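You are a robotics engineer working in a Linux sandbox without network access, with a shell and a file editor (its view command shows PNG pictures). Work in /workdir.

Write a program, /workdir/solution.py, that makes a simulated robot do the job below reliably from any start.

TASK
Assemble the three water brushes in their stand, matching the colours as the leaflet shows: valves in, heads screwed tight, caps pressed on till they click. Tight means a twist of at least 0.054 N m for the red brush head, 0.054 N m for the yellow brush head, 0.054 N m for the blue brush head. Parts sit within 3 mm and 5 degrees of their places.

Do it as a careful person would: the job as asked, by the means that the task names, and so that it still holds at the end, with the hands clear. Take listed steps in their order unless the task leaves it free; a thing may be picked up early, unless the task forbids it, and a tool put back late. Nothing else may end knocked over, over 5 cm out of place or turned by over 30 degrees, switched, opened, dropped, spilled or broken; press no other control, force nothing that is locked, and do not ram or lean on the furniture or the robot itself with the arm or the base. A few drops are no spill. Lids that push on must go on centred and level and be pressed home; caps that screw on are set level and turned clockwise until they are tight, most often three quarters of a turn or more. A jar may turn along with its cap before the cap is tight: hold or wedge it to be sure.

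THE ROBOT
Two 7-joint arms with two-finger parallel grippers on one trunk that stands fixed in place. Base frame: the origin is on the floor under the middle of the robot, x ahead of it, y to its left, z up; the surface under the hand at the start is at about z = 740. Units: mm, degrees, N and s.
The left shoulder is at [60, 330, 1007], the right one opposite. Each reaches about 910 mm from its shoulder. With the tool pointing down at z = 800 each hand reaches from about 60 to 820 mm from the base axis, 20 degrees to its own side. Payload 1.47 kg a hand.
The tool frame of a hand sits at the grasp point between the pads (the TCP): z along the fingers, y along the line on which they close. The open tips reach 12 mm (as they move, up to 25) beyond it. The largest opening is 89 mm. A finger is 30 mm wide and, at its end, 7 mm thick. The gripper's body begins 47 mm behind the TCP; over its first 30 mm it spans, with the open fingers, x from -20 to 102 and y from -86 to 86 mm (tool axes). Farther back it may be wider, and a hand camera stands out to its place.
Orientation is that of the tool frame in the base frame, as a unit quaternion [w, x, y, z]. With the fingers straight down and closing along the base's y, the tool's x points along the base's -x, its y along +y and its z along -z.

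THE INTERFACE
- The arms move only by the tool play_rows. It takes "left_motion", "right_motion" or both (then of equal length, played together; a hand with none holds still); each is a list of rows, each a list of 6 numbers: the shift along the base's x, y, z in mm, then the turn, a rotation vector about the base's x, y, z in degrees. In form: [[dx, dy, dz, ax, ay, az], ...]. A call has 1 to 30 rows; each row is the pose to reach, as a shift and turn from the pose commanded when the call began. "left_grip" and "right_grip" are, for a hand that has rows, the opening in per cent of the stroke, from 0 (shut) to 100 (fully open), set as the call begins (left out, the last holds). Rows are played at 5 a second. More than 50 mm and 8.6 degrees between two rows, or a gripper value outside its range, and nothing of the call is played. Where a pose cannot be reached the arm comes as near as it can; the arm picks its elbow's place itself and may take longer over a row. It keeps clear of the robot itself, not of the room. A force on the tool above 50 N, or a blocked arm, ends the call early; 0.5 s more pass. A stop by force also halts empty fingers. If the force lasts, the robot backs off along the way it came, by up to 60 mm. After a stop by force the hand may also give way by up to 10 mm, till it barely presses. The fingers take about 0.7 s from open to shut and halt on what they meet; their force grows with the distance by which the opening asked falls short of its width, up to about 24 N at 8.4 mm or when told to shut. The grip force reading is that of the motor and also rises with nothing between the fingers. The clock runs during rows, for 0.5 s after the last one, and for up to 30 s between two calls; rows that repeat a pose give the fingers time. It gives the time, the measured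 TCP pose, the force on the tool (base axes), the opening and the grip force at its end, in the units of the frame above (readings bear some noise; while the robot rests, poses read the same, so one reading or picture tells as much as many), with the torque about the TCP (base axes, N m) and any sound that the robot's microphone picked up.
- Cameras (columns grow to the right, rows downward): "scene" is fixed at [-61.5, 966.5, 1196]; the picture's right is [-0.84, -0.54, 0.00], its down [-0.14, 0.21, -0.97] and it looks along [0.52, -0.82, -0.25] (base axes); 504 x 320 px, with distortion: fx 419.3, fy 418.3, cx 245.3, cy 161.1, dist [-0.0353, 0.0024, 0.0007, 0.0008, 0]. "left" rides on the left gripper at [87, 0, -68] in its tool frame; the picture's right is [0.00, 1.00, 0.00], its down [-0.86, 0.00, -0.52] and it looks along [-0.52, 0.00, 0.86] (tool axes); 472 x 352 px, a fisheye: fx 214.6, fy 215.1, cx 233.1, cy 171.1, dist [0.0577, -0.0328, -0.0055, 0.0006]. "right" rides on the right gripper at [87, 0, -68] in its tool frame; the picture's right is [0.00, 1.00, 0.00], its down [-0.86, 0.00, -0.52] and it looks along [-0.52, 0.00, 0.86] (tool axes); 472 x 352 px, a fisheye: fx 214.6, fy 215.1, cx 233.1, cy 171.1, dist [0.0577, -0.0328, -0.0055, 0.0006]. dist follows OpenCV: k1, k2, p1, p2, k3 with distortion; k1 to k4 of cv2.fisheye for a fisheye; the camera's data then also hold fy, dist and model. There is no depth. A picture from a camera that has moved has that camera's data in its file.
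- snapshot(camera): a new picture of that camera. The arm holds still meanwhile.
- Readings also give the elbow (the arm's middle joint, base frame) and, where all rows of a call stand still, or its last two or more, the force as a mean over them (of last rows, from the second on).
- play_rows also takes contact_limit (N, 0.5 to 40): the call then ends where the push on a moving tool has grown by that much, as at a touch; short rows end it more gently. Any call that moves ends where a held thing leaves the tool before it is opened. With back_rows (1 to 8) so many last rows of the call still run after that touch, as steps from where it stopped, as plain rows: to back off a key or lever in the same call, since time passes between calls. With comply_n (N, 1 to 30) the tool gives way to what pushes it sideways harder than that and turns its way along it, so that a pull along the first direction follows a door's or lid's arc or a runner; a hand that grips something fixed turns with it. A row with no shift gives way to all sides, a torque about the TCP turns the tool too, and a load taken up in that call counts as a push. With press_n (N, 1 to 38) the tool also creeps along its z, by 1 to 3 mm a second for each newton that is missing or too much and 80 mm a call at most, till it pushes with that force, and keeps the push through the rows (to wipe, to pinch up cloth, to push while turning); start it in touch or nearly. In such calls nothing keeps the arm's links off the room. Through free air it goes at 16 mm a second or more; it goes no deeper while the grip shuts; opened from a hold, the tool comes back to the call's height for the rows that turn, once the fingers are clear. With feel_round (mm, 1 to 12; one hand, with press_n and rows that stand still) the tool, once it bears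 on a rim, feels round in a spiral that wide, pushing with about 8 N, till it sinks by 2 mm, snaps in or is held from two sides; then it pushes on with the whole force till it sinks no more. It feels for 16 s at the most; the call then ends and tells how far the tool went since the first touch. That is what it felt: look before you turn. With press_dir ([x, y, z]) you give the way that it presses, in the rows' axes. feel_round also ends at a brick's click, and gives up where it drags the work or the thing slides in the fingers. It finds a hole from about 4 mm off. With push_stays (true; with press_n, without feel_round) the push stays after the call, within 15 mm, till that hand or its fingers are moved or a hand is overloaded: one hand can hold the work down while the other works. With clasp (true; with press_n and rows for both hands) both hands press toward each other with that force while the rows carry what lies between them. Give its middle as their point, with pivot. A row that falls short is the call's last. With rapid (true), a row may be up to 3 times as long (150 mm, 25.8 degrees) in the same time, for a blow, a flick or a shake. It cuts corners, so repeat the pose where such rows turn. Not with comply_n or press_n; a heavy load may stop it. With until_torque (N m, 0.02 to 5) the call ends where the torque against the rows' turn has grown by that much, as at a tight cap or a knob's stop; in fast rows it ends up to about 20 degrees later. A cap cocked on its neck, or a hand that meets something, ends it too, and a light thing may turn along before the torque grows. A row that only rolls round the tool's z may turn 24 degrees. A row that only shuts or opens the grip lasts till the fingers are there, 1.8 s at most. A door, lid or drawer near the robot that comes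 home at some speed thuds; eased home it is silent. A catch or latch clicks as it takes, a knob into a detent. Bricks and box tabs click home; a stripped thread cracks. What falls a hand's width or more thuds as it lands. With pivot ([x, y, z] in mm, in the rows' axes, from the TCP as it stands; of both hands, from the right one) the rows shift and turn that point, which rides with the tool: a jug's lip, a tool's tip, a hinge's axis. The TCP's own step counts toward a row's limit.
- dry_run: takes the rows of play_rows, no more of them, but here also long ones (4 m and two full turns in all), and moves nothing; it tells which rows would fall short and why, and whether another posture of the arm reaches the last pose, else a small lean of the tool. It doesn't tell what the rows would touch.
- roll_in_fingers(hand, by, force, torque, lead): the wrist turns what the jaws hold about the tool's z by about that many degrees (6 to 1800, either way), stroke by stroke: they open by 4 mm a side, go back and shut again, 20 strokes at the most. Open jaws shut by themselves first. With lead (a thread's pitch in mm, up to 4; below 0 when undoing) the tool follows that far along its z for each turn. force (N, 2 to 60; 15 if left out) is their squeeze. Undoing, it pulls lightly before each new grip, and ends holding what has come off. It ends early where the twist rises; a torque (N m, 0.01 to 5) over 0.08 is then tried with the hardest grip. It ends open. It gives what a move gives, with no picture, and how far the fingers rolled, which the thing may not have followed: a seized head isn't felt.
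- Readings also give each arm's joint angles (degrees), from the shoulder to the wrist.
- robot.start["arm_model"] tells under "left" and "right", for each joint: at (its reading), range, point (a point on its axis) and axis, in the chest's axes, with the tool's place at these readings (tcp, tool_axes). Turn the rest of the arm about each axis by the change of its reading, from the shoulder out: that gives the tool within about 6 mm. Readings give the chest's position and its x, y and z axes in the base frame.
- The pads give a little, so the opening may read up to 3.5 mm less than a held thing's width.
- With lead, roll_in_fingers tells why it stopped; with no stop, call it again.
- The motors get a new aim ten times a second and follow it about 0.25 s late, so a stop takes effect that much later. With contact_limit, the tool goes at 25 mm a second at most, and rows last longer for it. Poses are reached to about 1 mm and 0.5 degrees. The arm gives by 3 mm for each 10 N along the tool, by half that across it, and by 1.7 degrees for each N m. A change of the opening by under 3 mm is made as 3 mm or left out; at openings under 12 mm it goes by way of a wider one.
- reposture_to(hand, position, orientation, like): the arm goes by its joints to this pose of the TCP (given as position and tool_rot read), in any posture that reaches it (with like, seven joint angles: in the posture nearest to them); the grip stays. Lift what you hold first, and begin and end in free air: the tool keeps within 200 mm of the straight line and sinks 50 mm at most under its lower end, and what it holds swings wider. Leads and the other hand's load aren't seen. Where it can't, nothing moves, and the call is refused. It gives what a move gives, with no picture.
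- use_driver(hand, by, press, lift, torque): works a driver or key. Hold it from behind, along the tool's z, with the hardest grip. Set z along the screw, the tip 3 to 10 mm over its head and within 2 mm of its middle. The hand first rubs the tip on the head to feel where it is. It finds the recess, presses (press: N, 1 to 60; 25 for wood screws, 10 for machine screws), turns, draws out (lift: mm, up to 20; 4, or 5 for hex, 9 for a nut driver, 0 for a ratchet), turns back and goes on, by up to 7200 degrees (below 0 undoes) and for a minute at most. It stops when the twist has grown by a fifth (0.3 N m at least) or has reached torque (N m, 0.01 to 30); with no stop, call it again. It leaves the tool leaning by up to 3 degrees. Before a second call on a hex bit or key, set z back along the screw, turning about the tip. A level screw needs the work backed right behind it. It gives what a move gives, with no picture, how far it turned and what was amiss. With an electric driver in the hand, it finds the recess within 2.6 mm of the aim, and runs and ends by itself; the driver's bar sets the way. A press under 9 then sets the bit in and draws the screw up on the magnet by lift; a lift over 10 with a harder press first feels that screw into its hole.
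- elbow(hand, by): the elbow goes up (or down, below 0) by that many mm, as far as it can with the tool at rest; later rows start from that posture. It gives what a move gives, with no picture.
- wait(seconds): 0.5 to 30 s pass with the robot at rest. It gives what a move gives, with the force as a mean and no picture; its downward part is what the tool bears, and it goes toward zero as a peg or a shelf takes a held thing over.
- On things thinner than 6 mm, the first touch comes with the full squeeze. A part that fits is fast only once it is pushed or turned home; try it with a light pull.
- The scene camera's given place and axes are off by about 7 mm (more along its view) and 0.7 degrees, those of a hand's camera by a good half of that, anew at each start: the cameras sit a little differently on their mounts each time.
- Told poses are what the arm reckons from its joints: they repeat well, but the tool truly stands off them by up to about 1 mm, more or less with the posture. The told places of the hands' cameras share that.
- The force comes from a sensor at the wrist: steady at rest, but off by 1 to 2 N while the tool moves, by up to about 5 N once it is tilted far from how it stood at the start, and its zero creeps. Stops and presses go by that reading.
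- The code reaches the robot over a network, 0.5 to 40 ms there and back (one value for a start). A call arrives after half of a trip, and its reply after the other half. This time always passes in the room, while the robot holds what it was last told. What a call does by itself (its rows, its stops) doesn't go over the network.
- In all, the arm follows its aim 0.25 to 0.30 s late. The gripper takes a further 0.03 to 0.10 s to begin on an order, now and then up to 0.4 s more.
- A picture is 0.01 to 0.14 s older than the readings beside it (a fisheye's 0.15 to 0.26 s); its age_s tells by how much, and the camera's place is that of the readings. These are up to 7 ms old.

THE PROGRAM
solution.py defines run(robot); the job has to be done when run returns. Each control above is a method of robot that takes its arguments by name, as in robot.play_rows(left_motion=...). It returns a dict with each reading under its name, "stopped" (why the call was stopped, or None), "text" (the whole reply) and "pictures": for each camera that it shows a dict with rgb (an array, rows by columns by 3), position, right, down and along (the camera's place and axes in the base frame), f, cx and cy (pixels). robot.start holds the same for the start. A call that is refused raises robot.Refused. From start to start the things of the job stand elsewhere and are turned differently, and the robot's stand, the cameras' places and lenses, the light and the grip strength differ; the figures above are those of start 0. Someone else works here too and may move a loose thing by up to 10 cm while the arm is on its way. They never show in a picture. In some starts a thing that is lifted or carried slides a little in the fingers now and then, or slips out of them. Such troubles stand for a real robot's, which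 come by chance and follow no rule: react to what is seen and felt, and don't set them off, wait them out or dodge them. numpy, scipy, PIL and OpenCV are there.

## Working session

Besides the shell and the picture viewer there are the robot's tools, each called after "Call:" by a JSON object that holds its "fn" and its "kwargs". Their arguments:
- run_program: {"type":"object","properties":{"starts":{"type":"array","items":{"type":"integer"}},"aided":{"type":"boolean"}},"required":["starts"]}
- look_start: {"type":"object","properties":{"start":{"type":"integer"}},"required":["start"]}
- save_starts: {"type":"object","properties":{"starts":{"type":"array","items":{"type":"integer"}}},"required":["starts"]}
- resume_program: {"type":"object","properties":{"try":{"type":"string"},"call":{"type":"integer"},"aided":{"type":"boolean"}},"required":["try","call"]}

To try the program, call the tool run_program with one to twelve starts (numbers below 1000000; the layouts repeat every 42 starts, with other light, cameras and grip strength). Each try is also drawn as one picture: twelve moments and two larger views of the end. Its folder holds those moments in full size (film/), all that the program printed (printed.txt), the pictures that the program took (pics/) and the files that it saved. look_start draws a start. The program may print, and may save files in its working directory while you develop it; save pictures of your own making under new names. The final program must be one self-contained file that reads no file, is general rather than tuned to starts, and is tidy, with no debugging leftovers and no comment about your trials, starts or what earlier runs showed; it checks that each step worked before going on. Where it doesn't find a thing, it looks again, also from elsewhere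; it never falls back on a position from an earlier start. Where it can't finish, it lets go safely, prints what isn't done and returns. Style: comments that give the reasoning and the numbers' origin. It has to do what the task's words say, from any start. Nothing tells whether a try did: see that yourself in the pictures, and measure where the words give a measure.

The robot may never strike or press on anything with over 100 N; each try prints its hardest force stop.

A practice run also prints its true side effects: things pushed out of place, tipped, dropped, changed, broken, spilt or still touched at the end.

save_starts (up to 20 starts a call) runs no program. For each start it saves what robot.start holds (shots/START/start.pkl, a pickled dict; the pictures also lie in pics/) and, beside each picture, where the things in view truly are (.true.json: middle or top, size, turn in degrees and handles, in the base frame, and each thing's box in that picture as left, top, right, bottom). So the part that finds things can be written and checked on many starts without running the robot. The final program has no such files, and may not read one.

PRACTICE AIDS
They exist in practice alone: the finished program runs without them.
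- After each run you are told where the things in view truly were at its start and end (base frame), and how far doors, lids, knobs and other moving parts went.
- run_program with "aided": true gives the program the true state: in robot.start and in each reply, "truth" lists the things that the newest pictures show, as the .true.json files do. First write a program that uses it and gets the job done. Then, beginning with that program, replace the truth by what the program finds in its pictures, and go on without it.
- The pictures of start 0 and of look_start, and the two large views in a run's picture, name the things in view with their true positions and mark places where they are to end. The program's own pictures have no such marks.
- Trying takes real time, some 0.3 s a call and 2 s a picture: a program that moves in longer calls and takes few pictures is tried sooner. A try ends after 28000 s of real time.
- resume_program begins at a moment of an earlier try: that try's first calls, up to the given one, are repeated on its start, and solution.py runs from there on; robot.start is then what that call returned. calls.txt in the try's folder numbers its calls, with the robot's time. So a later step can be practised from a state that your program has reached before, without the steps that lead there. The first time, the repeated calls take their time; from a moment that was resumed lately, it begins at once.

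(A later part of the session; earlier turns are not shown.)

```bash
cd /workdir && ls && wc -l src/* exp/* tools/* && cat src/a_base.py src/b_world.py
```

```text
exp
pics
runs
shots
solution.py
src
start0
tools
v
  115 src/a_base.py
  117 src/b_world.py
  104 src/c_arm.py
  218 src/d_motion.py
   48 exp/base.py
   26 exp/cam.py
   50 exp/collect.py
   22 exp/kin.py
   56 exp/more.py
   32 tools/layouts.py
  152 tools/lib0.py
   13 tools/mont.py
   13 tools/truth.py
    6 tools/up.py
  972 total
"""Assembles three water brushes in their stand, in the leaflet's order: barrels, valves, heads, caps.

Lengths are in mm and angles in degrees, in the base frame unless said otherwise.
"""
import itertools

import cv2
import numpy as np
from scipy.optimize import least_squares
from scipy.spatial.transform import Rotation

HANDS = ("left", "right")
COLOURS = ("red", "yellow", "blue")
X, Y, Z = np.eye(3)

# Sizes of the things, measured on rectified close-up pictures and by touch.
TABLE = 740.0
BOARD_TOP = TABLE + 9
STAND_SIZE = np.array([176.0, 72.0, 36.0])
STAND_TOP = TABLE + STAND_SIZE[2]
SOCKET_SIZE = np.array([21.0, 16.0])
SOCKET_DEPTH = 28.0
SOCKET_PITCH = 56.0
DOT_OFFSET = 25.0          # from a socket to its coloured dot
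DOT_RADIUS = 7.5
STAND_OFFSET = 4.0         # from the row of sockets to the stand's middle, toward the dots
LEAFLET_SIZE = np.array([420.0, 297.0])
LEAFLET_LEAN = 27.0

# Round parts as stacked cones (from, to, radius there, radius here), counted from the end that goes down.
# The barrel's flat body is given apart; only its neck is round.
BARREL_BODY = np.array([20.0, 15.0, 90.0])
SHAPES = {
    "barrel": [(90, 102, 6.3, 6.3)],
    "valve": [(0, 10, 3.6, 3.6), (10, 20, 5.9, 5.9), (20, 22, 3.0, 3.0)],
    "head": [(0, 27, 10.0, 10.0), (27, 34, 8.0, 8.0), (34, 43, 8.0, 5.0), (43, 58, 5.0, 1.0)],
    "cap": [(0, 49, 10.0, 10.0)],
}
LENGTH = {kind: shape[-1][1] for kind, shape in SHAPES.items()}


class Trouble(Exception):
    """A step did not work out; the caller looks again or gives up."""


def unit(v):
    v = np.asarray(v, float)
    return v / np.linalg.norm(v, axis=-1, keepdims=True)


def turn(axis, degrees):
    return cv2.Rodrigues(np.radians(degrees) * np.asarray(axis, float))[0]


def turn_between(R_from, R_to):
    """The rotation vector, in degrees about the base's axes, that takes one orientation to the other."""
    return Rotation.from_matrix(R_to @ R_from.T).as_rotvec(degrees=True)


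def heading(degrees):
    return turn(Z, degrees)[:, 0]


def heading_of(v):
    return float(np.degrees(np.arctan2(v[1], v[0])))


def angle(u, v):
    return float(np.degrees(np.arccos(np.clip(unit(u) @ unit(v), -1, 1))))


def frame(z, x_near):
    """Axes with the given z, and with x as near to x_near as it can be."""
    z = unit(z)
    x = unit(x_near - z * (x_near @ z))
    return np.column_stack([x, np.cross(z, x), z])


def grid(*ranges):
    return np.array(list(itertools.product(*ranges)), float)


class Pose:
    """A place p and axes R (as columns)."""

    def __init__(self, p, R):
        self.p, self.R = np.array(p, float), np.array(R, float)

    def __call__(self, local):
        return np.asarray(local, float) @ self.R.T + self.p

    def __matmul__(self, other):
        return Pose(self(other.p), self.R @ other.R)

    def __add__(self, shift):
        return Pose(self.p + shift, self.R)

    def local(self, points):
        return (np.asarray(points, float) - self.p) @ self.R

    def inverse(self):
        return Pose(-self.p @ self.R, self.R.T)

    def nudged(self, change):
        """Shifted by change[:3] and turned by change[3:] (degrees), both in its own axes."""
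        return self @ Pose(change[:3], turn(change[3:], 1.0))

    def toward(self, other, share):
        return Pose(self.p + share * (other.p - self.p), turn(turn_between(self.R, other.R), share) @ self.R)

    @property
    def axis(self):
        return self.R[:, 2]


# ---------------------------------------------------------------- what stands on the table

class Solid:
    """A box, or a cylinder along its z, by its middle and half sizes."""

    def __init__(self, pose, half, round_=False):
        self.pose, self.half, self.round = pose, np.array(half, float), round_

    def distance(self, points):
        q = np.abs(self.pose.local(points))
        if self.round:
            q = np.column_stack([np.hypot(q[:, 0], q[:, 1]), q[:, 2]]) - self.half[1:]
        else:
            q = q - self.half
        return np.linalg.norm(np.maximum(q, 0), axis=1) + np.minimum(q.max(axis=1), 0)


def block(pose, middle, size, round_=False):
    return Solid(Pose(pose(middle), pose.R), np.array(size) / 2, round_)


class Part:
    """A barrel, valve, head or cap. Its pose sits on the end that goes down, with z toward the other end."""

    def __init__(self, kind, colour, pose):
        self.kind, self.colour, self.pose = kind, colour, pose

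    def __str__(self):
        return self.kind if self.kind == "valve" else f"{self.colour} {self.kind}"

    def at(self, pose):
        return Part(self.kind, self.colour, pose)

    @property
    def middle(self):
        """The middle of the piece that shows the part's colour."""
        return self.pose([0, 0, {"barrel": 51, "valve": 13, "head": 13.5, "cap": 24.5}[self.kind]])

    def solids(self):
        out = [block(self.pose, [0, 0, (a + b) / 2], [2 * max(ra, rb), 2 * max(ra, rb), b - a], True)
               for a, b, ra, rb in SHAPES[self.kind]]
        if self.kind == "barrel":
            out.append(block(self.pose, [0, 0, BARREL_BODY[2] / 2], BARREL_BODY))
        return out

    def balls(self):
        """Rows of (x, y, z, radius) that cover the part."""
        along = np.linspace(6, LENGTH[self.kind] - 6, 6)
        return np.column_stack([self.pose(np.outer(along, Z)), np.full(6, 7.0 if self.kind == "valve" else 11.0)])


class Board:
    """A parts board, by the middle of its top: it carries either two rails and a bar, or six pegs."""
    SIZE = 200.0
    RAILS = [((-58, 0, 6), (7, 156, 12)), ((-8, 0, 6), (7, 156, 12)), ((84, 0, 7), (20, 156, 14))]
    PEGS = [((x, y, 4), (12, 12, 8)) for x in (-45, 55) for y in (-62, 0, 62)]

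    def __init__(self, pose, railed):
        self.pose, self.railed = pose, railed

    def solids(self):
        plate = block(self.pose, [0, 0, (TABLE - BOARD_TOP) / 2], [self.SIZE, self.SIZE, BOARD_TOP - TABLE])
        return [plate] + [block(self.pose, middle, size, not self.railed)
                          for middle, size in (self.RAILS if self.railed else self.PEGS)]


class World:
    """What the robot believes about the table."""

    def __init__(self):
        self.stand = None      # Pose on the middle socket's mouth: x toward the blue socket or the red, y toward the dots
        self.slots = {}        # colour -> x of its socket in the stand's axes
        self.leaflet = None    # Pose on the middle of its lower edge: y up the sheet, z out of its face
        self.boards = []
        self.clutter = []      # solids round things that are no part of the job
        self.loose = []        # parts on the table
        self.built = {colour: [] for colour in COLOURS}   # kinds in each socket, from the bottom up
        self.cap_foot = 0

    def socket(self, colour):
        return Pose(self.stand([self.slots[colour], 0, 0]), self.stand.R)

    def seat(self, kind, colour):
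        """Where a part sits when it is home."""
        above_floor = {"barrel": 0, "valve": 92, "head": 90, "cap": 117}[kind]
        return self.socket(colour) + Z * (above_floor - SOCKET_DEPTH)

    def solids(self, skip=(), skip_brush=None):
        out = list(self.clutter)
        for thing in self.boards + self.loose:
            if thing not in skip:
                out += thing.solids()
        if self.leaflet is not None:
            out.append(block(self.leaflet, [0, LEAFLET_SIZE[1] / 2, -40], [*LEAFLET_SIZE, 80]))
        if self.stand is not None:
            out.append(block(self.stand, [0, STAND_OFFSET, -STAND_SIZE[2] / 2], STAND_SIZE))
            for colour, kinds in self.built.items():
                if colour != skip_brush:
                    for kind in kinds:
                        # A head that is not yet screwed down stands up to 12 mm higher, bristles included.
                        for lift in (0, 12) if kind == "head" and "cap" not in kinds else (0,):
                            out += Part(kind, colour, self.seat(kind, colour) + Z * lift).solids()
        return out


def clearance(balls, solids, table=True):
    """The least gap between balls, as rows of (x, y, z, radius), and the solids or the table."""
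    centres, radii = balls[:, :3], balls[:, 3]
    least = float((centres[:, 2] - radii).min() - TABLE) if table else 60.0
    low, high = (centres - radii[:, None]).min(axis=0), (centres + radii[:, None]).max(axis=0)
    for solid in solids:
        reach = np.abs(solid.pose.R) @ solid.half
        if np.maximum(low - solid.pose.p - reach, solid.pose.p - reach - high).max() < least:
            least = min(least, float((solid.distance(centres) - radii).min()))
    return least
```

```bash
cd /workdir && cat src/c_arm.py src/d_motion.py
```

```text
# ---------------------------------------------------------------- the robot's shape and joints

STROKE = 88.8
FINGER_HALF_WIDTH = 15.0


def tip_depth(opening):
    """How far the fingertips reach beyond the TCP: they swing on 55 mm links, 12 mm when open and 25 at most."""
    return np.sqrt(55.0 ** 2 - (opening / 2 - 9) ** 2) - 30


def finger_balls(opening):
    """Points on both fingers, in tool axes: 7 mm thick over the last 12 mm, and 13 mm thick behind that."""
    across = np.linspace(-FINGER_HALF_WIDTH, FINGER_HALF_WIDTH, 9)
    outline = [(0, 0), (3.5, 0), (7, 0), (0, 6), (7, 6), (0, 12), (7, 12), (13, 12), (0, 20), (13, 20),
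               (0, 30), (13, 30), (0, 45), (13, 45)]
    return np.array([(x, side * (opening / 2 + out), tip_depth(opening) - back, 0)
                     for x in across for side in (-1, 1) for out, back in outline])


def palm_balls(opening):
    """The rest of the hand, as the other hand's camera shows it: knuckles, body, a box on its back, the camera."""
    tip = tip_depth(opening)
    balls = [(x, side * (opening / 2 + out), tip - back, 9) for side in (-1, 1)
             for x, out, back in ((0, 16, 52), (0, 28, 63), (0, 38, 70), (0, 46, 75), (-8, 7, 58), (8, 7, 58))]
    balls += [(x, y, -63, 14) for x in (-12, 12) for y in (-42, -21, 0, 21, 42)]
    balls += [(0, y, z, r) for y in (-26, 0, 26) for z, r in ((-85, 31), (-115, 36), (-150, 39))]
    balls += [(-46, y, z, 18) for y in (-9, 9) for z in (-100, -120)]
    balls += [(96, 0, -88, 24), (68, 0, -110, 12), (0, 0, -190, 56), (0, 0, -245, 48)]
    return np.array(balls, float)


def placed(balls, pose):
    return np.column_stack([pose(balls[:, :3]), balls[:, 3]])


class Arm:
    """Forward and inverse kinematics from the robot's own description of its joints."""

    def __init__(self, model, chest):
        self.at, self.range = np.array(model["at"]), np.array(model["range"])
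        self.points, self.axes = np.array(model["point"]) + chest, unit(model["axis"])
        self.tool = Pose(np.array(model["tcp"]) + chest,
                         Rotation.from_matrix(np.array(model["tool_axes"]).T).as_matrix())

    def chain(self, joints):
        """The tool's pose, and each joint's point and axis."""
        R, shift, points, axes = np.eye(3), np.zeros(3), np.empty((7, 3)), np.empty((7, 3))
        for i, change in enumerate(joints - self.at):
            points[i], axes[i] = R @ self.points[i] + shift, R @ self.axes[i]
            R = R @ turn(self.axes[i], change)
            shift = points[i] - R @ self.points[i]
        return Pose(shift, R) @ self.tool, points, axes

    def solve(self, pose, seed, margin=6.0):
        """Joints near the seed that reach the pose (damped least squares; 1 radian counts as 200 mm), or None."""
        joints, best = np.array(seed, float), np.inf
        for step in range(60):
            tool, points, axes = self.chain(joints)
            error = np.r_[pose.p - tool.p, 200 * cv2.Rodrigues(pose.R @ tool.R.T)[0].ravel()]
            size = np.linalg.norm(error)
            if size < 0.3:
                return joints
            if step % 8 == 7:
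                if size > 0.9 * best:
                    break
                best = size
            J = np.vstack([np.cross(axes, tool.p - points).T, 200 * axes.T])
            change = J.T @ np.linalg.solve(J @ J.T + 150 * np.eye(6), error * min(1, 130 / size))
            joints = np.clip(joints + np.degrees(change), self.range[:, 0] + margin, self.range[:, 1] - margin)
        return None

    def postures(self, pose, near):
        """Several ways to reach a pose: from the given joints, and from each way that the wrist can fold."""
        to_tool = pose.p - self.points[0]
        seeds = [near]
        for roll, bend in ((0, 60), (0, -40), (-85, 60), (85, 60), (-85, -50), (85, -50)):
            seed = np.array([heading_of(to_tool) * self.axes[0][2], 25, 0, 100, roll, bend, 0])
            tool, _, axes = self.chain(seed)
            seed[6] = np.degrees(np.arctan2(np.cross(tool.R[:, 0], pose.R[:, 0]) @ axes[6], tool.R[:, 0] @ pose.R[:, 0]))
            seeds.append(seed)
            if abs(seed[6]) > 120:
                seeds.append(np.r_[seed[:6], -np.sign(seed[6]) * 150])
        found = []
        for seed in seeds:
            joints = self.solve(pose, seed, margin=14)
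            if joints is not None and all(np.abs(joints - other).max() > 15 for other in found):
                found.append(joints)
        return found

    def strain(self, joints):
        """A cost, in degrees of travel, of postures that leave little room: near a limit, stretched, or elbow low."""
        room = np.minimum(joints - self.range[:, 0], self.range[:, 1] - joints)
        elbow_height = self.chain(joints)[1][3, 2] - self.points[0][2]
        return 4 * np.maximum(35 - room, 0).sum() + 6 * max(45 - joints[3], 0) + 2 * max(60 - elbow_height, 0)

    def balls(self, joints):
        """The links from the shoulder to the wrist. The forearm runs along the fifth axis, off the elbow's line."""
        _, points, axes = self.chain(joints)
        forearm = points[4] - axes[4] * ((points[4] - points[3]) @ axes[4])
        spans = ((points[1], points[3], 68, 5), (points[3], forearm, 62, 2), (forearm, points[4], 54, 8))
        return np.vstack([np.column_stack([np.linspace(a, b, n), np.full(n, r)]) for a, b, r, n in spans])


# ---------------------------------------------------------------- moving

# The hand camera in tool axes as designed; each run measures how it really sits.
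CAMERA = Pose([86.5, 0, -67.7], frame([-0.516, 0, 0.857], Y))
PARK_OUT = 520.0   # an idle hand waits this far to its own side, clear of everything the other one does


class Hand:
    """One arm with its gripper and camera."""

    def __init__(self, cell, name):
        self.cell, self.name = cell, name
        self.side = 1 if name == "left" else -1
        start = cell.robot.start
        self.arm = Arm(start["arm_model"][name], np.array(start["chest position"]))
        self.mount = Pose(np.zeros(3), np.eye(3))   # the camera's true pose in its told pose
        self.held = None                            # the part in the fingers, in tool axes

    def read(self, what):
        return np.array(self.cell.reply[f"{self.name}_{what}"], float)

    @property
    def pose(self):
        w, x, y, z = self.read("tool_rot")
        return Pose(self.read("position"), Rotation.from_quat([x, y, z, w]).as_matrix())

    @property
    def joints(self):
        return self.read("joint angles")

    @property
    def opening(self):
        return float(self.read("width"))

    @property
    def other(self):
        return self.cell.hands[HANDS[self.name == "left"]]

    def tool_balls(self, opening=None):
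        opening = self.opening if opening is None else opening
        balls = [finger_balls(opening)[::5], palm_balls(opening)]
        return np.vstack(balls + ([self.held.balls()] if self.held else []))

    def room(self, joints, solids, tool_balls):
        """The least gap of the whole arm to the table's things, to the other arm and to its own hand."""
        links, tool = self.arm.balls(joints), placed(tool_balls, self.arm.chain(joints)[0])
        other = np.vstack([self.other.arm.balls(self.other.joints), placed(palm_balls(STROKE), self.other.pose)])
        mine = np.vstack([links, tool[tool[:, 3] > 12]])
        return min(clearance(np.vstack([links, tool]), solids), gap(mine, other) - 40,
                   gap(tool[tool[:, 2] < 2000][::2], links[:6]))

    def posture(self, pose, solids, near=None, need=8.0, opening=None, tool_balls=None):
        """The cheapest clear posture for a pose as (cost, joints), or None."""
        near = self.joints if near is None else near
        balls = self.tool_balls(opening) if tool_balls is None else tool_balls
        found = [(travel(near, joints) + self.arm.strain(joints), joints) for joints in self.arm.postures(pose, near)]
        for cost, joints in sorted(found, key=lambda option: option[0]):
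            if self.room(joints, solids, balls) >= need:
                return cost, joints
        return None

    def route(self, goal, solids):
        """Postures to pass on the way to the goal: wherever the way is tight, it is lifted and drawn inward."""
        balls, way = self.tool_balls(), [self.joints, goal]
        ends = [self.room(joints, solids, balls) for joints in way]
        for _ in range(14):
            worst = (0.0, None, None)
            for i, (a, b) in enumerate(zip(way, way[1:])):
                count = int(np.abs(b - a).max() / 3) + 2
                for share in np.linspace(0, 1, count + 1)[1:-1]:
                    joints = a + share * (b - a)
                    # 30 mm of room on the way; near an end, no more than that end has, plus a little per degree.
                    need = min(30, *(room - 2 + 0.4 * np.abs(joints - end).max() for room, end in zip(ends, (way[0], goal))))
                    lack = need - self.room(joints, solids, balls)
                    if lack > worst[0]:
                        worst = (lack, i, joints)
            lack, i, joints = worst
            if i is None:
                return way
            tool = self.arm.chain(joints)[0]
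            inward = unit(self.arm.points[0] + 330 * X + Y * self.side * 60 - tool.p) * [1, 1, 0]
            options = [self.arm.solve(tool + (lack + 25) * step, joints) for step in (Z, Z + inward, 0.3 * Z + inward)]
            options = [option for option in options if option is not None]
            if not options:
                break
            way.insert(i + 1, max(options, key=lambda option: self.room(option, solids, balls)))
        raise Trouble(f"the {self.name} hand finds no clear way")

    def go(self, goal, pose=None):
        """Goes by the joints to a posture, round the things on the table."""
        solids = self.cell.world.solids()
        try:
            way = self.route(goal, solids)
        except Trouble:
            self.hops(self.route(self.home(), solids))
            way = self.route(goal, solids)
        self.hops(way, pose)

    def hops(self, way, last_pose=None):
        for joints in way[1:]:
            self.hop(joints, last_pose if joints is way[-1] else None)

    def hop(self, goal, pose=None, depth=0):
        """The robot refuses a swing that sags or bulges much; halves of the same swing do neither."""
        pose = pose or self.arm.chain(goal)[0]
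        x, y, z, w = Rotation.from_matrix(pose.R).as_quat().tolist()
        try:
            self.cell.call("reposture_to", hand=self.name, position=pose.p.tolist(), orientation=[w, x, y, z],
                           like=goal.tolist())
        except self.cell.robot.Refused:
            if depth == 3:
                self.glide(pose)
            else:
                self.hop((self.joints + goal) / 2, None, depth + 1)
                self.hop(goal, pose, depth + 1)
        if np.linalg.norm(self.pose.p - pose.p) > 12:
            raise Trouble(f"the {self.name} hand was held up on its way")

    def home(self, out=330.0):
        """A posture high over the table's near edge, fingers down and forward."""
        pose = Pose([430, self.side * out, 1030], frame(-Z + 0.4 * X, X))
        return self.arm.solve(pose, [0, -10, 0, 120, 0, 50, 0])

    def park(self):
        if self.pose.p[1] * self.side < PARK_OUT - 30:
            self.go(self.home(PARK_OUT))

    def rows(self, rows, opening=None, **options):
        """Plays rows and tells why they stopped, or None."""
        options[f"{self.name}_motion"] = np.asarray(rows, float).tolist()
        if opening is not None:
            options[f"{self.name}_grip"] = float(np.clip(100 * opening / STROKE, 0, 100))
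        return self.cell.call("play_rows", **options)["stopped"]

    def glide(self, pose, opening=None, step=35.0, rest=0, **options):
        """A straight move. Rows count from the measured pose, so the servo's steady error drops out."""
        while True:
            now = self.pose
            move = np.r_[pose.p - now.p, turn_between(now.R, pose.R)]
            count = int(max(np.linalg.norm(move[:3]) / step, np.linalg.norm(move[3:]) / 8)) + 1
            rows = [move * min(1, (i + 1) / count) for i in range(count + rest)]
            stopped = self.rows(rows[:30], opening, **options)
            if stopped or count <= 30:
                return stopped

    def settle(self, pose, within=0.15):
        """Corrects what a move leaves over (up to 1 mm) until the reading is on the pose."""
        for _ in range(4):
            if np.linalg.norm(self.pose.p - pose.p) <= within:
                break
            self.glide(pose, rest=1)

    def grip(self, opening):
        self.rows(np.zeros((1, 6)), opening)

    def reach(self, pose, solids=None):
        """Goes to a pose by whatever way is clear."""
        found = self.posture(pose, self.cell.world.solids() if solids is None else solids, need=3)
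        if found is None:
            raise Trouble(f"the {self.name} hand can't reach its place")
        self.go(found[1], pose)

    def picture(self, wait=True):
        """A picture is up to 0.26 s older than the readings, so the arm rests for it first."""
        if wait:
            self.cell.call("wait", seconds=0.5)
        return View(self.cell.robot.snapshot(camera=self.name)["pictures"][self.name], self)

    def viewpoint(self, target, eyes):
        """The cheapest clear (joints, pose) that has the target in sight from one of the given camera places."""
        solids, now, balls = self.cell.world.solids(), self.pose, self.tool_balls()
        options = []
        for rank, eye in enumerate(eyes):
            ray = unit(target - eye)
            # The fingers hide the picture's lower third, so the target goes in its middle or up to 26 degrees higher.
            for roll, high in itertools.product(range(0, 360, 30), (0, 13, 26)):
                R = frame(ray, X + 0.01 * Y) @ turn(Z, roll) @ turn(X, -high)
                pose = Pose(eye, R) @ CAMERA.inverse()
                if pose.axis[2] < -0.4 and clearance(placed(balls, pose), solids) >= 15:
                    outward = unit((pose.p - self.arm.points[0]) * [1, 1, 0])
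                    awkward = angle(pose.axis, 0.3 * outward - Z) + 0.15 * angle(pose.R[:, 0], outward)
                    options.append((30 * rank + awkward + 0.5 * np.linalg.norm(turn_between(now.R, pose.R)), pose))
        for _, pose in sorted(options, key=lambda option: option[0])[:25]:
            found = self.posture(pose, solids, need=15)
            if found:
                return found[1], pose
        return None

    def look(self, target, eyes):
        found = self.viewpoint(target, eyes)
        if found is None:
            raise Trouble(f"the {self.name} hand finds no place to look from")
        self.go(*found)
        return self.picture()


def gap(balls, others):
    apart = np.linalg.norm(balls[:, None, :3] - others[None, :, :3], axis=2)
    return float((apart - balls[:, None, 3] - others[None, :, 3]).min())


def travel(a, b):
    """The cost of going between two postures; the last joint only spins the hand, so it counts less."""
    return float(np.linalg.norm((a - b) * [1, 1, 1, 1, 1, 1, 0.6]))


class Cell:
    """The robot, its latest readings and its picture of the table."""

    def __init__(self, robot):
        self.robot, self.reply, self.world = robot, robot.start, World()
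        self.hands = {name: Hand(self, name) for name in HANDS}

    def call(self, what, **arguments):
        self.reply = getattr(self.robot, what)(**arguments)
        return self.reply
```

```bash
cd /workdir && cat exp/collect.py tools/lib0.py tools/truth.py tools/mont.py tools/up.py
```

```text
import pickle, time
LOG=[]
class View:
    def __init__(s,pic,hand):
        LOG.append(dict(tag=None,cam=hand.name,pic=pic,read={k:v for k,v in hand.cell.reply.items() if k not in('pictures','truth','text')}))
def tag(t): LOG[-1]['tag']=t
def truth_world(w,T):
    for t in T.values():
        if 'size' not in t: continue
        n=t['name']; c=np.array(t['centre'],float); R=turn(Z,t['yaw'])
        if 'stand' in n: w.clutter.append(Solid(Pose(c,R),STAND_SIZE/2))
        elif 'leaflet' in n:
            back=R[:,1]*np.sign(R[0,1]); up=Z*np.cos(np.radians(27))+back*np.sin(np.radians(27)); x=np.cross(back,Z)
            w.leaflet=Pose([*(c-back*96.5)[:2],TABLE],np.column_stack([x,up,np.cross(x,up)]))
        else: w.clutter.append(Solid(Pose([*c[:2],(740+t['foot_top_z'][1])/2],R),[t['size'][0]/2+(20 if t['tilt']>45 else 0)]*2+[(t['foot_top_z'][1]-740)/2]))
def run(robot):
    t0=time.time(); cell=Cell(robot); T={}
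    def note():
        for t in cell.reply.get('truth',[]): T[t['name'],tuple(np.round(np.array(t.get('centre',[0,0,0]))/1.0))]=t
    note(); w=cell.world
    w.leaflet=Pose([760,0,TABLE],np.column_stack([-Y,turn(Y,27)@Z,turn(Y,27)@-X]))
    for h in cell.hands.values():
        LOG.append(dict(tag='start',cam=h.name,pic=robot.start['pictures'][h.name],read={k:v for k,v in robot.start.items() if k not in('pictures','truth','text')}))
    cell.call('play_rows',left_motion=[[0]*6],right_motion=[[0]*6],left_grip=0,right_grip=0)
    cell.hands['right'].park()
    for h in cell.hands.values():
        for eye,lean in (((520,370,1080),38),((520,90,1080),38),((660,230,1060),20)):
            R=frame(turn(Y,-lean)@-Z,X); eye=np.array(eye,float)*[1,h.side,1]
            h.reach(Pose(eye-R@CAMERA.p,R)); h.picture(); tag('survey'); cell.call('wait',seconds=0.5); note()
        w.clutter=[]; truth_world(w,T)
        st=[t for t in T.values() if 'stand' in t['name']][-1]; c=np.array([*st['centre'][:2],776.])
        out=heading_of(c-h.arm.points[0])
        for yaw,lean,hgt in ((0,55,75),(-115,0,60),(0,0,100),(115,0,60)):
            R=turn(Z,out+yaw)@frame(turn(Y,-lean)@-Z,X); ray=R@turn(Y,10)@CAMERA.axis
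            eye=c+ray*(hgt-(R@-CAMERA.p)[2]*-1*-1)/ray[2]
            try: h.reach(Pose(eye-R@CAMERA.p,R)); h.picture(); tag('calib')
            except Trouble as e: print('calib',yaw,lean,e)
        for t in sorted(T.values(),key=lambda t:t.get('centre',[0,0])[1]):
            n=t['name']
            if not any(k in n for k in (('valve','blue water') if h.name=='left' else ('head','cap'))): continue
            c=np.array(t['centre'],float); a=heading(t['yaw']+90)
            views=[('top',[c+Z*135-X*k for k in (0,30,70)])]
            if 'cap' in n: views+=[('end',[c+s*a*100+Z*100,c+s*a*80+Z*125]) for s in (1,-1)]
            else: views+=[('obl',[c+s*a*90+Z*110 for s in (1,-1)])]
            for k,eyes in views:
                try: h.look(c,eyes); tag((k,n,tuple(c)))
                except Trouble as e: print(k,n,e)
        h.park()
    pickle.dump(dict(log=LOG,truth=list(T.values())),open('log.pkl','wb'))
    print('real',time.time()-t0,len(LOG),'cpu',time.process_time())
import numpy as np, cv2, pickle, time
from scipy.spatial.transform import Rotation as Rot
np.set_printoptions(precision=2, suppress=True, linewidth=200)
def q2R(q): return Rot.from_quat([q[1],q[2],q[3],q[0]]).as_matrix()
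def R2q(R):
    q=Rot.from_matrix(R).as_quat(); return [float(q[3]),float(q[0]),float(q[1]),float(q[2])]
DOWN=np.diag([-1.,1,-1])
def Rz(a): return Rot.from_euler('z',a,degrees=True).as_matrix()
def Ry(a): return Rot.from_euler('y',a,degrees=True).as_matrix()
def Rx(a): return Rot.from_euler('x',a,degrees=True).as_matrix()
def ori(yaw=0,tilt=0):
    # tilt>0: fingers point towards +x (before yaw); camera (at -x) goes lower
    return Rz(yaw)@Ry(-tilt)@DOWN
class Bot:
    def __init__(s,robot):
        s.r=robot; s.last=robot.start; s.log=[]
        s.cmd={h:(np.array(s.last[h+'_position'],float),q2R(s.last[h+'_tool_rot'])) for h in('left','right')}
    def pose(s,h): return np.array(s.last[h+'_position'],float),q2R(s.last[h+'_tool_rot'])
    def sync(s,h): s.cmd[h]=s.pose(h)
    def rows(s,h,p,R,step=40,astep=8):
        p0,R0=s.cmd[h]; d=np.array(p,float)-p0; w=Rot.from_matrix(R@R0.T).as_rotvec(degrees=True)
        n=max(1,int(np.ceil(max(np.linalg.norm(d)/step,np.linalg.norm(w)/astep))))
        return [[float(v) for v in np.r_[d,w]*(i+1)/n] for i in range(n)]
    def move(s,h,p,R=None,grip=None,step=40,astep=8,hold=0,**kw):
        if R is None: R=s.cmd[h][1]
        while True:
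            rows=s.rows(h,p,R,step,astep); done=len(rows)+hold<=30
            rows=(rows+[rows[-1]]*hold)[:30]
            a={h+'_motion':rows}
            if grip is not None: a[h+'_grip']=grip
            s.last=s.r.play_rows(**a,**kw)
            p0,R0=s.cmd[h]; s.cmd[h]=(p0+rows[-1][:3],Rot.from_rotvec(rows[-1][3:],degrees=True).as_matrix()@R0)
            if s.last['stopped'] or 'press_n' in kw or 'comply_n' in kw:
                s.sync(h); break
            if done: break
        return s.last
    def show(s,h,tag=''):
        L=s.last; p,R=s.pose(h); pc,Rc=s.cmd[h]
        print(tag,h,'t',L['clock'],'p',p,'err',p-pc,Rot.from_matrix(R@Rc.T).as_rotvec(degrees=True),'F',L[h+'_wrist_force'],'T',L[h+'_torque'],'w',L[h+'_width'],L[h+'_grip_force'],'stop',L['stopped'],{k:v for k,v in L.items() if 'sound' in k})
    def snap(s,cam,tag=''):
        r=s.r.snapshot(camera=cam); pic=r['pictures'][cam]
        s.log.append(dict(tag=tag,cam=cam,pic=pic,read={k:v for k,v in s.last.items() if k not in('pictures','truth')},truth=r.get('truth')))
        return pic
    def save(s): pickle.dump(s.log,open('log.pkl','wb'))
    def look(s,h,target,dist,yaw,tilt,tag='',px=0):
        # put the camera's axis on target
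        R=ori(yaw,tilt); c=np.array([87,0,-68.]); a=Ry(-px)@np.array([-0.516,0,0.857])
        s.move(h,np.array(target,float)-R@(c+a*dist),R); s.show(h,tag); return s.snap(h,tag)
class Arm:
    def __init__(s,m,chest):
        s.at=np.array(m['at']); s.rng=np.array(m['range']); s.pt=np.array(m['point'])+chest; s.ax=np.array(m['axis'])
        s.ax/=np.linalg.norm(s.ax,axis=1)[:,None]
        s.tcp=np.array(m['tcp'])+chest; s.R=Rot.from_matrix(np.array(m['tool_axes']).T).as_matrix()
        s.K=[np.array([[0,-a[2],a[1]],[a[2],0,-a[0]],[-a[1],a[0],0]]) for a in s.ax]; s.K2=[k@k for k in s.K]
    def fk(s,q):
        R=np.eye(3); t=np.zeros(3); P=np.empty((7,3)); A=np.empty((7,3)); d=np.radians(q-s.at)
        for i in range(7):
            P[i]=R@s.pt[i]+t; A[i]=R@s.ax[i]
            R=R@(np.eye(3)+np.sin(d[i])*s.K[i]+(1-np.cos(d[i]))*s.K2[i]); t=P[i]-R@s.pt[i]
        return R@s.tcp+t,R@s.R,P,A
    def ik(s,p,R,q0,it=60,margin=4):
        q=np.array(q0,float)
        for k in range(it):
            p1,R1,P,A=s.fk(q)
            e=np.r_[p-p1,200*cv2.Rodrigues(R@R1.T)[0].ravel()]
            n=np.linalg.norm(e)
            if n<0.5: return q
            J=np.vstack([np.cross(A,p1-P).T,200*A.T]); e*=min(1,120/n)
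            q=np.clip(q+np.degrees(J.T@np.linalg.solve(J@J.T+200*np.eye(6),e)),s.rng[:,0]+margin,s.rng[:,1]-margin)
        return None
class Cam:
    def __init__(s,pic):
        s.rgb=pic['rgb']; s.p=np.array(pic['position'],float)
        s.R=Rot.from_matrix(np.array([pic['right'],pic['down'],pic['along']],float).T).as_matrix()
        s.f=np.array([pic['f'],pic['fy']]); s.c=np.array([pic['cx'],pic['cy']]); s.k=np.array(pic['dist'],float)
    def project(s,P):
        v=(np.asarray(P,float)-s.p)@s.R; r=np.hypot(v[...,0],v[...,1])+1e-9; t=np.arctan2(r,v[...,2]); t2=t*t
        td=t*(1+t2*(s.k[0]+t2*(s.k[1]+t2*(s.k[2]+t2*s.k[3]))))
        return v[...,:2]*(td/r)[...,None]*s.f+s.c
    def ray(s,uv):
        m=(np.asarray(uv,float)-s.c)/s.f; td=np.linalg.norm(m,axis=-1)+1e-9; t=td.copy()
        for _ in range(8):
            t2=t*t; t=td/(1+t2*(s.k[0]+t2*(s.k[1]+t2*(s.k[2]+t2*s.k[3]))))
        return np.concatenate([m*(np.sin(t)/td)[...,None],np.cos(t)[...,None]],-1)@s.R.T
    def on_z(s,uv,z):
        d=s.ray(uv); return s.p+d*((z-s.p[2])/d[...,2])[...,None]
    def ortho(s,o,u,v,w,h,res,grid=0):
        X,Y=np.meshgrid((np.arange(int(w/res))+.5)*res-w/2,(np.arange(int(h/res))+.5)*res-h/2)
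        uv=s.project(np.array(o,float)+X[...,None]*np.array(u)+Y[...,None]*np.array(v)).astype(np.float32)
        im=cv2.remap(s.rgb,uv[...,0],uv[...,1],cv2.INTER_CUBIC)
        if grid:
            for x in np.arange(-(w//2//grid)*grid,w/2,grid):
                for y in np.arange(-(h//2//grid)*grid,h/2,grid):
                    cv2.circle(im,(int((x+w/2)/res),int((y+h/2)/res)),2 if x==0 or y==0 else 1,(0,255,0),-1)
        return im
def save(f,im): cv2.imwrite(f,np.ascontiguousarray(im[...,::-1]))
Z=np.array([0,0,1.])
def unit(v): v=np.array(v,float); return v/np.linalg.norm(v)
def hv(a): return Rz(a)[:,0]
def frame(z,x):
    z=unit(z); x=unit(x-z*(x@z)); return np.array([x,np.cross(z,x),z]).T
def tipz(w): return -30+np.sqrt(55**2-(w/2-9)**2)
class Bot2(Bot):
    def __init__(s,robot):
        super().__init__(robot); s.rng=np.random.default_rng(0)
        s.arms={}
        if 'arm_model' in robot.start: m=robot.start['arm_model']
        else: m=pickle.load(open('/workdir/shots/0/start.pkl','rb'))['arm_model']
        s.arms={h:Arm(m[h],np.array(robot.start['chest position'])) for h in('left','right')}
    def q(s,h): return np.array(s.last[h+'_joint angles'])
    def best(s,h,p,R):
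        A=s.arms[h]; out=[]; rng=s.rng
        for k in range(25):
            q0=s.q(h) if k==0 else np.array([rng.uniform(-90,90),rng.uniform(0,60),rng.uniform(-60,60),rng.uniform(60,130),rng.uniform(-120,120),rng.uniform(-30,100),rng.uniform(-120,120)])
            q=A.ik(p,R,q0,margin=12)
            if q is not None:
                P=A.fk(q)[2]; out.append((np.linalg.norm(q-s.q(h))*0.5+np.abs(q[[2,4,6]]).sum()*0.5+2*max(0,1100-P[3,2])+5*max(0,860-P[4,2]),q))
        return min(out,key=lambda o:o[0])[1]
    def hop(s,h,q,p=None,R=None,d=0):
        if p is None: p,R=s.arms[h].fk(q)[:2]
        try:
            s.last=s.r.reposture_to(hand=h,position=[float(v) for v in p],orientation=R2q(R),like=[float(v) for v in q]); s.sync(h)
        except s.r.Refused as e:
            q0=s.q(h); P=np.array([s.arms[h].fk(q0+(q-q0)*t)[0] for t in np.linspace(0,1,7)])
            print('refused',d,q0,q,P.round().tolist())
            if d>=2: raise
            s.hop(h,(q0+q)/2,d=d+1); s.hop(h,q,p,R,d+1)
    def go(s,h,p,R):
        q=s.best(h,p,R); s.hop(h,q,p,R); s.show(h,'go')
    def wait(s,t=0.5): s.last=s.r.wait(seconds=t)
    def campose(s,target,dist,az,el,up=1):
        # camera axis towards target with heading az, looking down by el
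        a=hv(az)*np.cos(np.radians(el))-Z*np.sin(np.radians(el))
        Rc=frame(a,np.cross(a,Z) if el<89 else np.cross(hv(az),Z))
        if up<0: Rc=Rc@Rz(180)
        Rtc=np.array([[0,1,0],[-.857,0,-.516],[-.516,0,.857]]).T
        R=Rot.from_matrix(Rc@Rtc.T).as_matrix()
        return np.array(target,float)-a*dist-R@[87,0,-68],R
def tr(b,*keys):
    r=b.r.snapshot(camera='scene')
    for t in r['truth']:
        if any(k in t['name'] for k in keys): print('   ',{k:v for k,v in t.items() if k not in('box','size')})
def short(r):
    return ' | '.join(l for l in r['text'].split('\n') if not l.startswith(('left_','right_','chest','clock','left joints','right joints','stops so')))
def pick_lying(b,h,g,a,tdeg,rad,op):
    t=np.radians(tdeg); R=frame(-Z*np.cos(t)-a*np.sin(t),a)
    depth=25-(rad-2-15*np.sin(t))/np.cos(t); p=g-R[:,2]*depth
    b.go(h,p+Z*110,R); b.move(h,p+Z*40,R,grip=op); b.snap(h,'pre')
    b.move(h,p,R,step=10,contact_limit=4); b.show(h,'down')
    b.move(h,p,R,grip=0,hold=3); b.show(h,'shut')
    b.move(h,p+Z*150,R,step=30); b.show(h,'up'); b.snap(h,'held')
    return depth
import json,pickle,sys
def things(s):
    out={}
    for c in ['scene','left','right']:
        for t in json.load(open(f'/workdir/shots/{s}/pics/000_{c}.true.json'))['things']:
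            out[(t['name'],str(t.get('centre',t.get('top'))))]=t
    return sorted(out.values(),key=lambda t:t['name'])
if __name__=='__main__':
    for s in map(int,sys.argv[1:]):
        d=pickle.load(open(f'/workdir/shots/{s}/start.pkl','rb'))
        print('START',s,d['left_position'],d['right_position'],d['chest position'])
        for t in things(s):
            print('   ',t['name'].ljust(28),*[f'{v}' if k in('centre','size','yaw','tilt','foot_top_z') else f'{k}={v}' for k,v in t.items() if k not in('name','box')])
import sys,cv2,numpy as np
# mont.py out cols scale files...
out=sys.argv[1]; cols=int(sys.argv[2]); s=float(sys.argv[3]); fs=sys.argv[4:]
ims=[]
for f in fs:
    a=cv2.imread(f); a=cv2.resize(a,None,fx=s,fy=s,interpolation=cv2.INTER_CUBIC if s>1 else cv2.INTER_AREA)
    cv2.putText(a,f[-28:],(3,12),0,0.4,(0,255,0),1); ims.append(a)
h=max(i.shape[0] for i in ims); w=max(i.shape[1] for i in ims)
rows=(len(ims)+cols-1)//cols
M=np.zeros((rows*h,cols*w,3),np.uint8)
for k,i in enumerate(ims):
    M[k//cols*h:k//cols*h+i.shape[0],k%cols*w:k%cols*w+i.shape[1]]=i
cv2.imwrite(out,M)
import sys,cv2
# up.py in out scale [x0 y0 x1 y1]
a=cv2.imread(sys.argv[1]); s=float(sys.argv[3])
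if len(sys.argv)>4:
    x0,y0,x1,y1=map(int,sys.argv[4:8]); a=a[y0:y1,x0:x1]
cv2.imwrite(sys.argv[2],cv2.resize(a,None,fx=s,fy=s,interpolation=cv2.INTER_CUBIC))
```

```bash
cd /workdir && cat > tools/dump.py <<'E'
import sys,pickle,cv2,numpy as np
# dump.py run out filter cols scale
d=pickle.load(open(sys.argv[1]+'/log.pkl','rb')); L=d['log'] if isinstance(d,dict) else d
flt=sys.argv[3].split(','); cols=int(sys.argv[4]); s=float(sys.argv[5]); ims=[]
for i,e in enumerate(L):
    if any(f in str(e['tag']) or f==str(i) for f in flt if not f.isdigit()) or str(i) in flt:
        a=np.ascontiguousarray(e['pic']['rgb'][...,::-1]); a=cv2.resize(a,None,fx=s,fy=s,interpolation=cv2.INTER_CUBIC if s>1 else cv2.INTER_AREA)
        t=e['tag']; t=' '.join(t[:2]) if isinstance(t,tuple) else t
        cv2.putText(a,f'{i} {e["cam"]} {t}',(3,12),0,0.45,(0,255,0),1); ims.append(a)
h=max(i.shape[0] for i in ims); w=max(i.shape[1] for i in ims); rows=(len(ims)+cols-1)//cols
M=np.zeros((rows*h,cols*w,3),np.uint8)
for k,i in enumerate(ims): M[k//cols*h:k//cols*h+i.shape[0],k%cols*w:k%cols*w+i.shape[1]]=i
cv2.imwrite(sys.argv[2],M)
E
python3 tools/dump.py runs/015_start3 v/a.png start,survey 3 1.25; python3 tools/dump.py runs/015_start3 v/b.png calib 4 1; python3 tools/truth.py 3
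```

```text
START 3 [437.0, 152.2, 1017.2] [415.8, -203.9, 1088.8] [-0.0, -0.1, 1007.0]
    blue brush cap               [648.0, -216.0, 759.0] [20.0, 20.0, 49.0] -74.0 90 [746.0, 772.0]
    blue brush head              [452.0, -331.0, 750.0] [20.0, 20.0, 63.0] -148.0 90 [736.0, 763.0]
    blue water brush barrel      [606.0, 230.0, 768.0] [20.0, 15.0, 102.0] -90.0 90 [761.0, 776.0]
    flow valve                   [680.0, 125.0, 751.0] [12.0, 12.0, 22.0] -142.0 0 [740.0, 762.0]
    flow valve                   [615.0, 138.0, 760.0] [12.0, 12.0, 22.0] 101.0 0 [749.0, 771.0]
    red brush cap                [663.0, -300.0, 759.0] [20.0, 20.0, 49.0] -148.0 90 [748.0, 770.0]
    red brush head               [642.0, -354.0, 750.0] [20.0, 20.0, 58.0] 7.0 90 [739.0, 761.0]
    red water brush barrel       [606.0, 168.0, 768.0] [20.0, 15.0, 102.0] -90.0 90 [761.0, 776.0]
    water brush parts board      [635.0, 230.0, 751.0] [200.0, 200.0, 23.0] -90.0 0 [740.0, 763.0]
    water brush parts board      [635.0, -230.0, 748.0] [200.0, 200.0, 17.0] -90.0 0 [740.0, 757.0]
    water brush stand            [532.0, -1.0, 758.0] [176.0, 72.0, 36.0] 67.0 0 [740.0, 776.0]
    yellow brush cap             [670.0, -127.0, 758.0] [20.0, 20.0, 49.0] -15.0 89 [746.0, 771.0]
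    yellow brush head            [555.0, -221.0, 759.0] [20.0, 20.0, 60.0] -12.0 90 [748.0, 769.0]
    yellow water brush barrel    [606.0, 292.0, 768.0] [20.0, 15.0, 102.0] -90.0 90 [761.0, 776.0]
```

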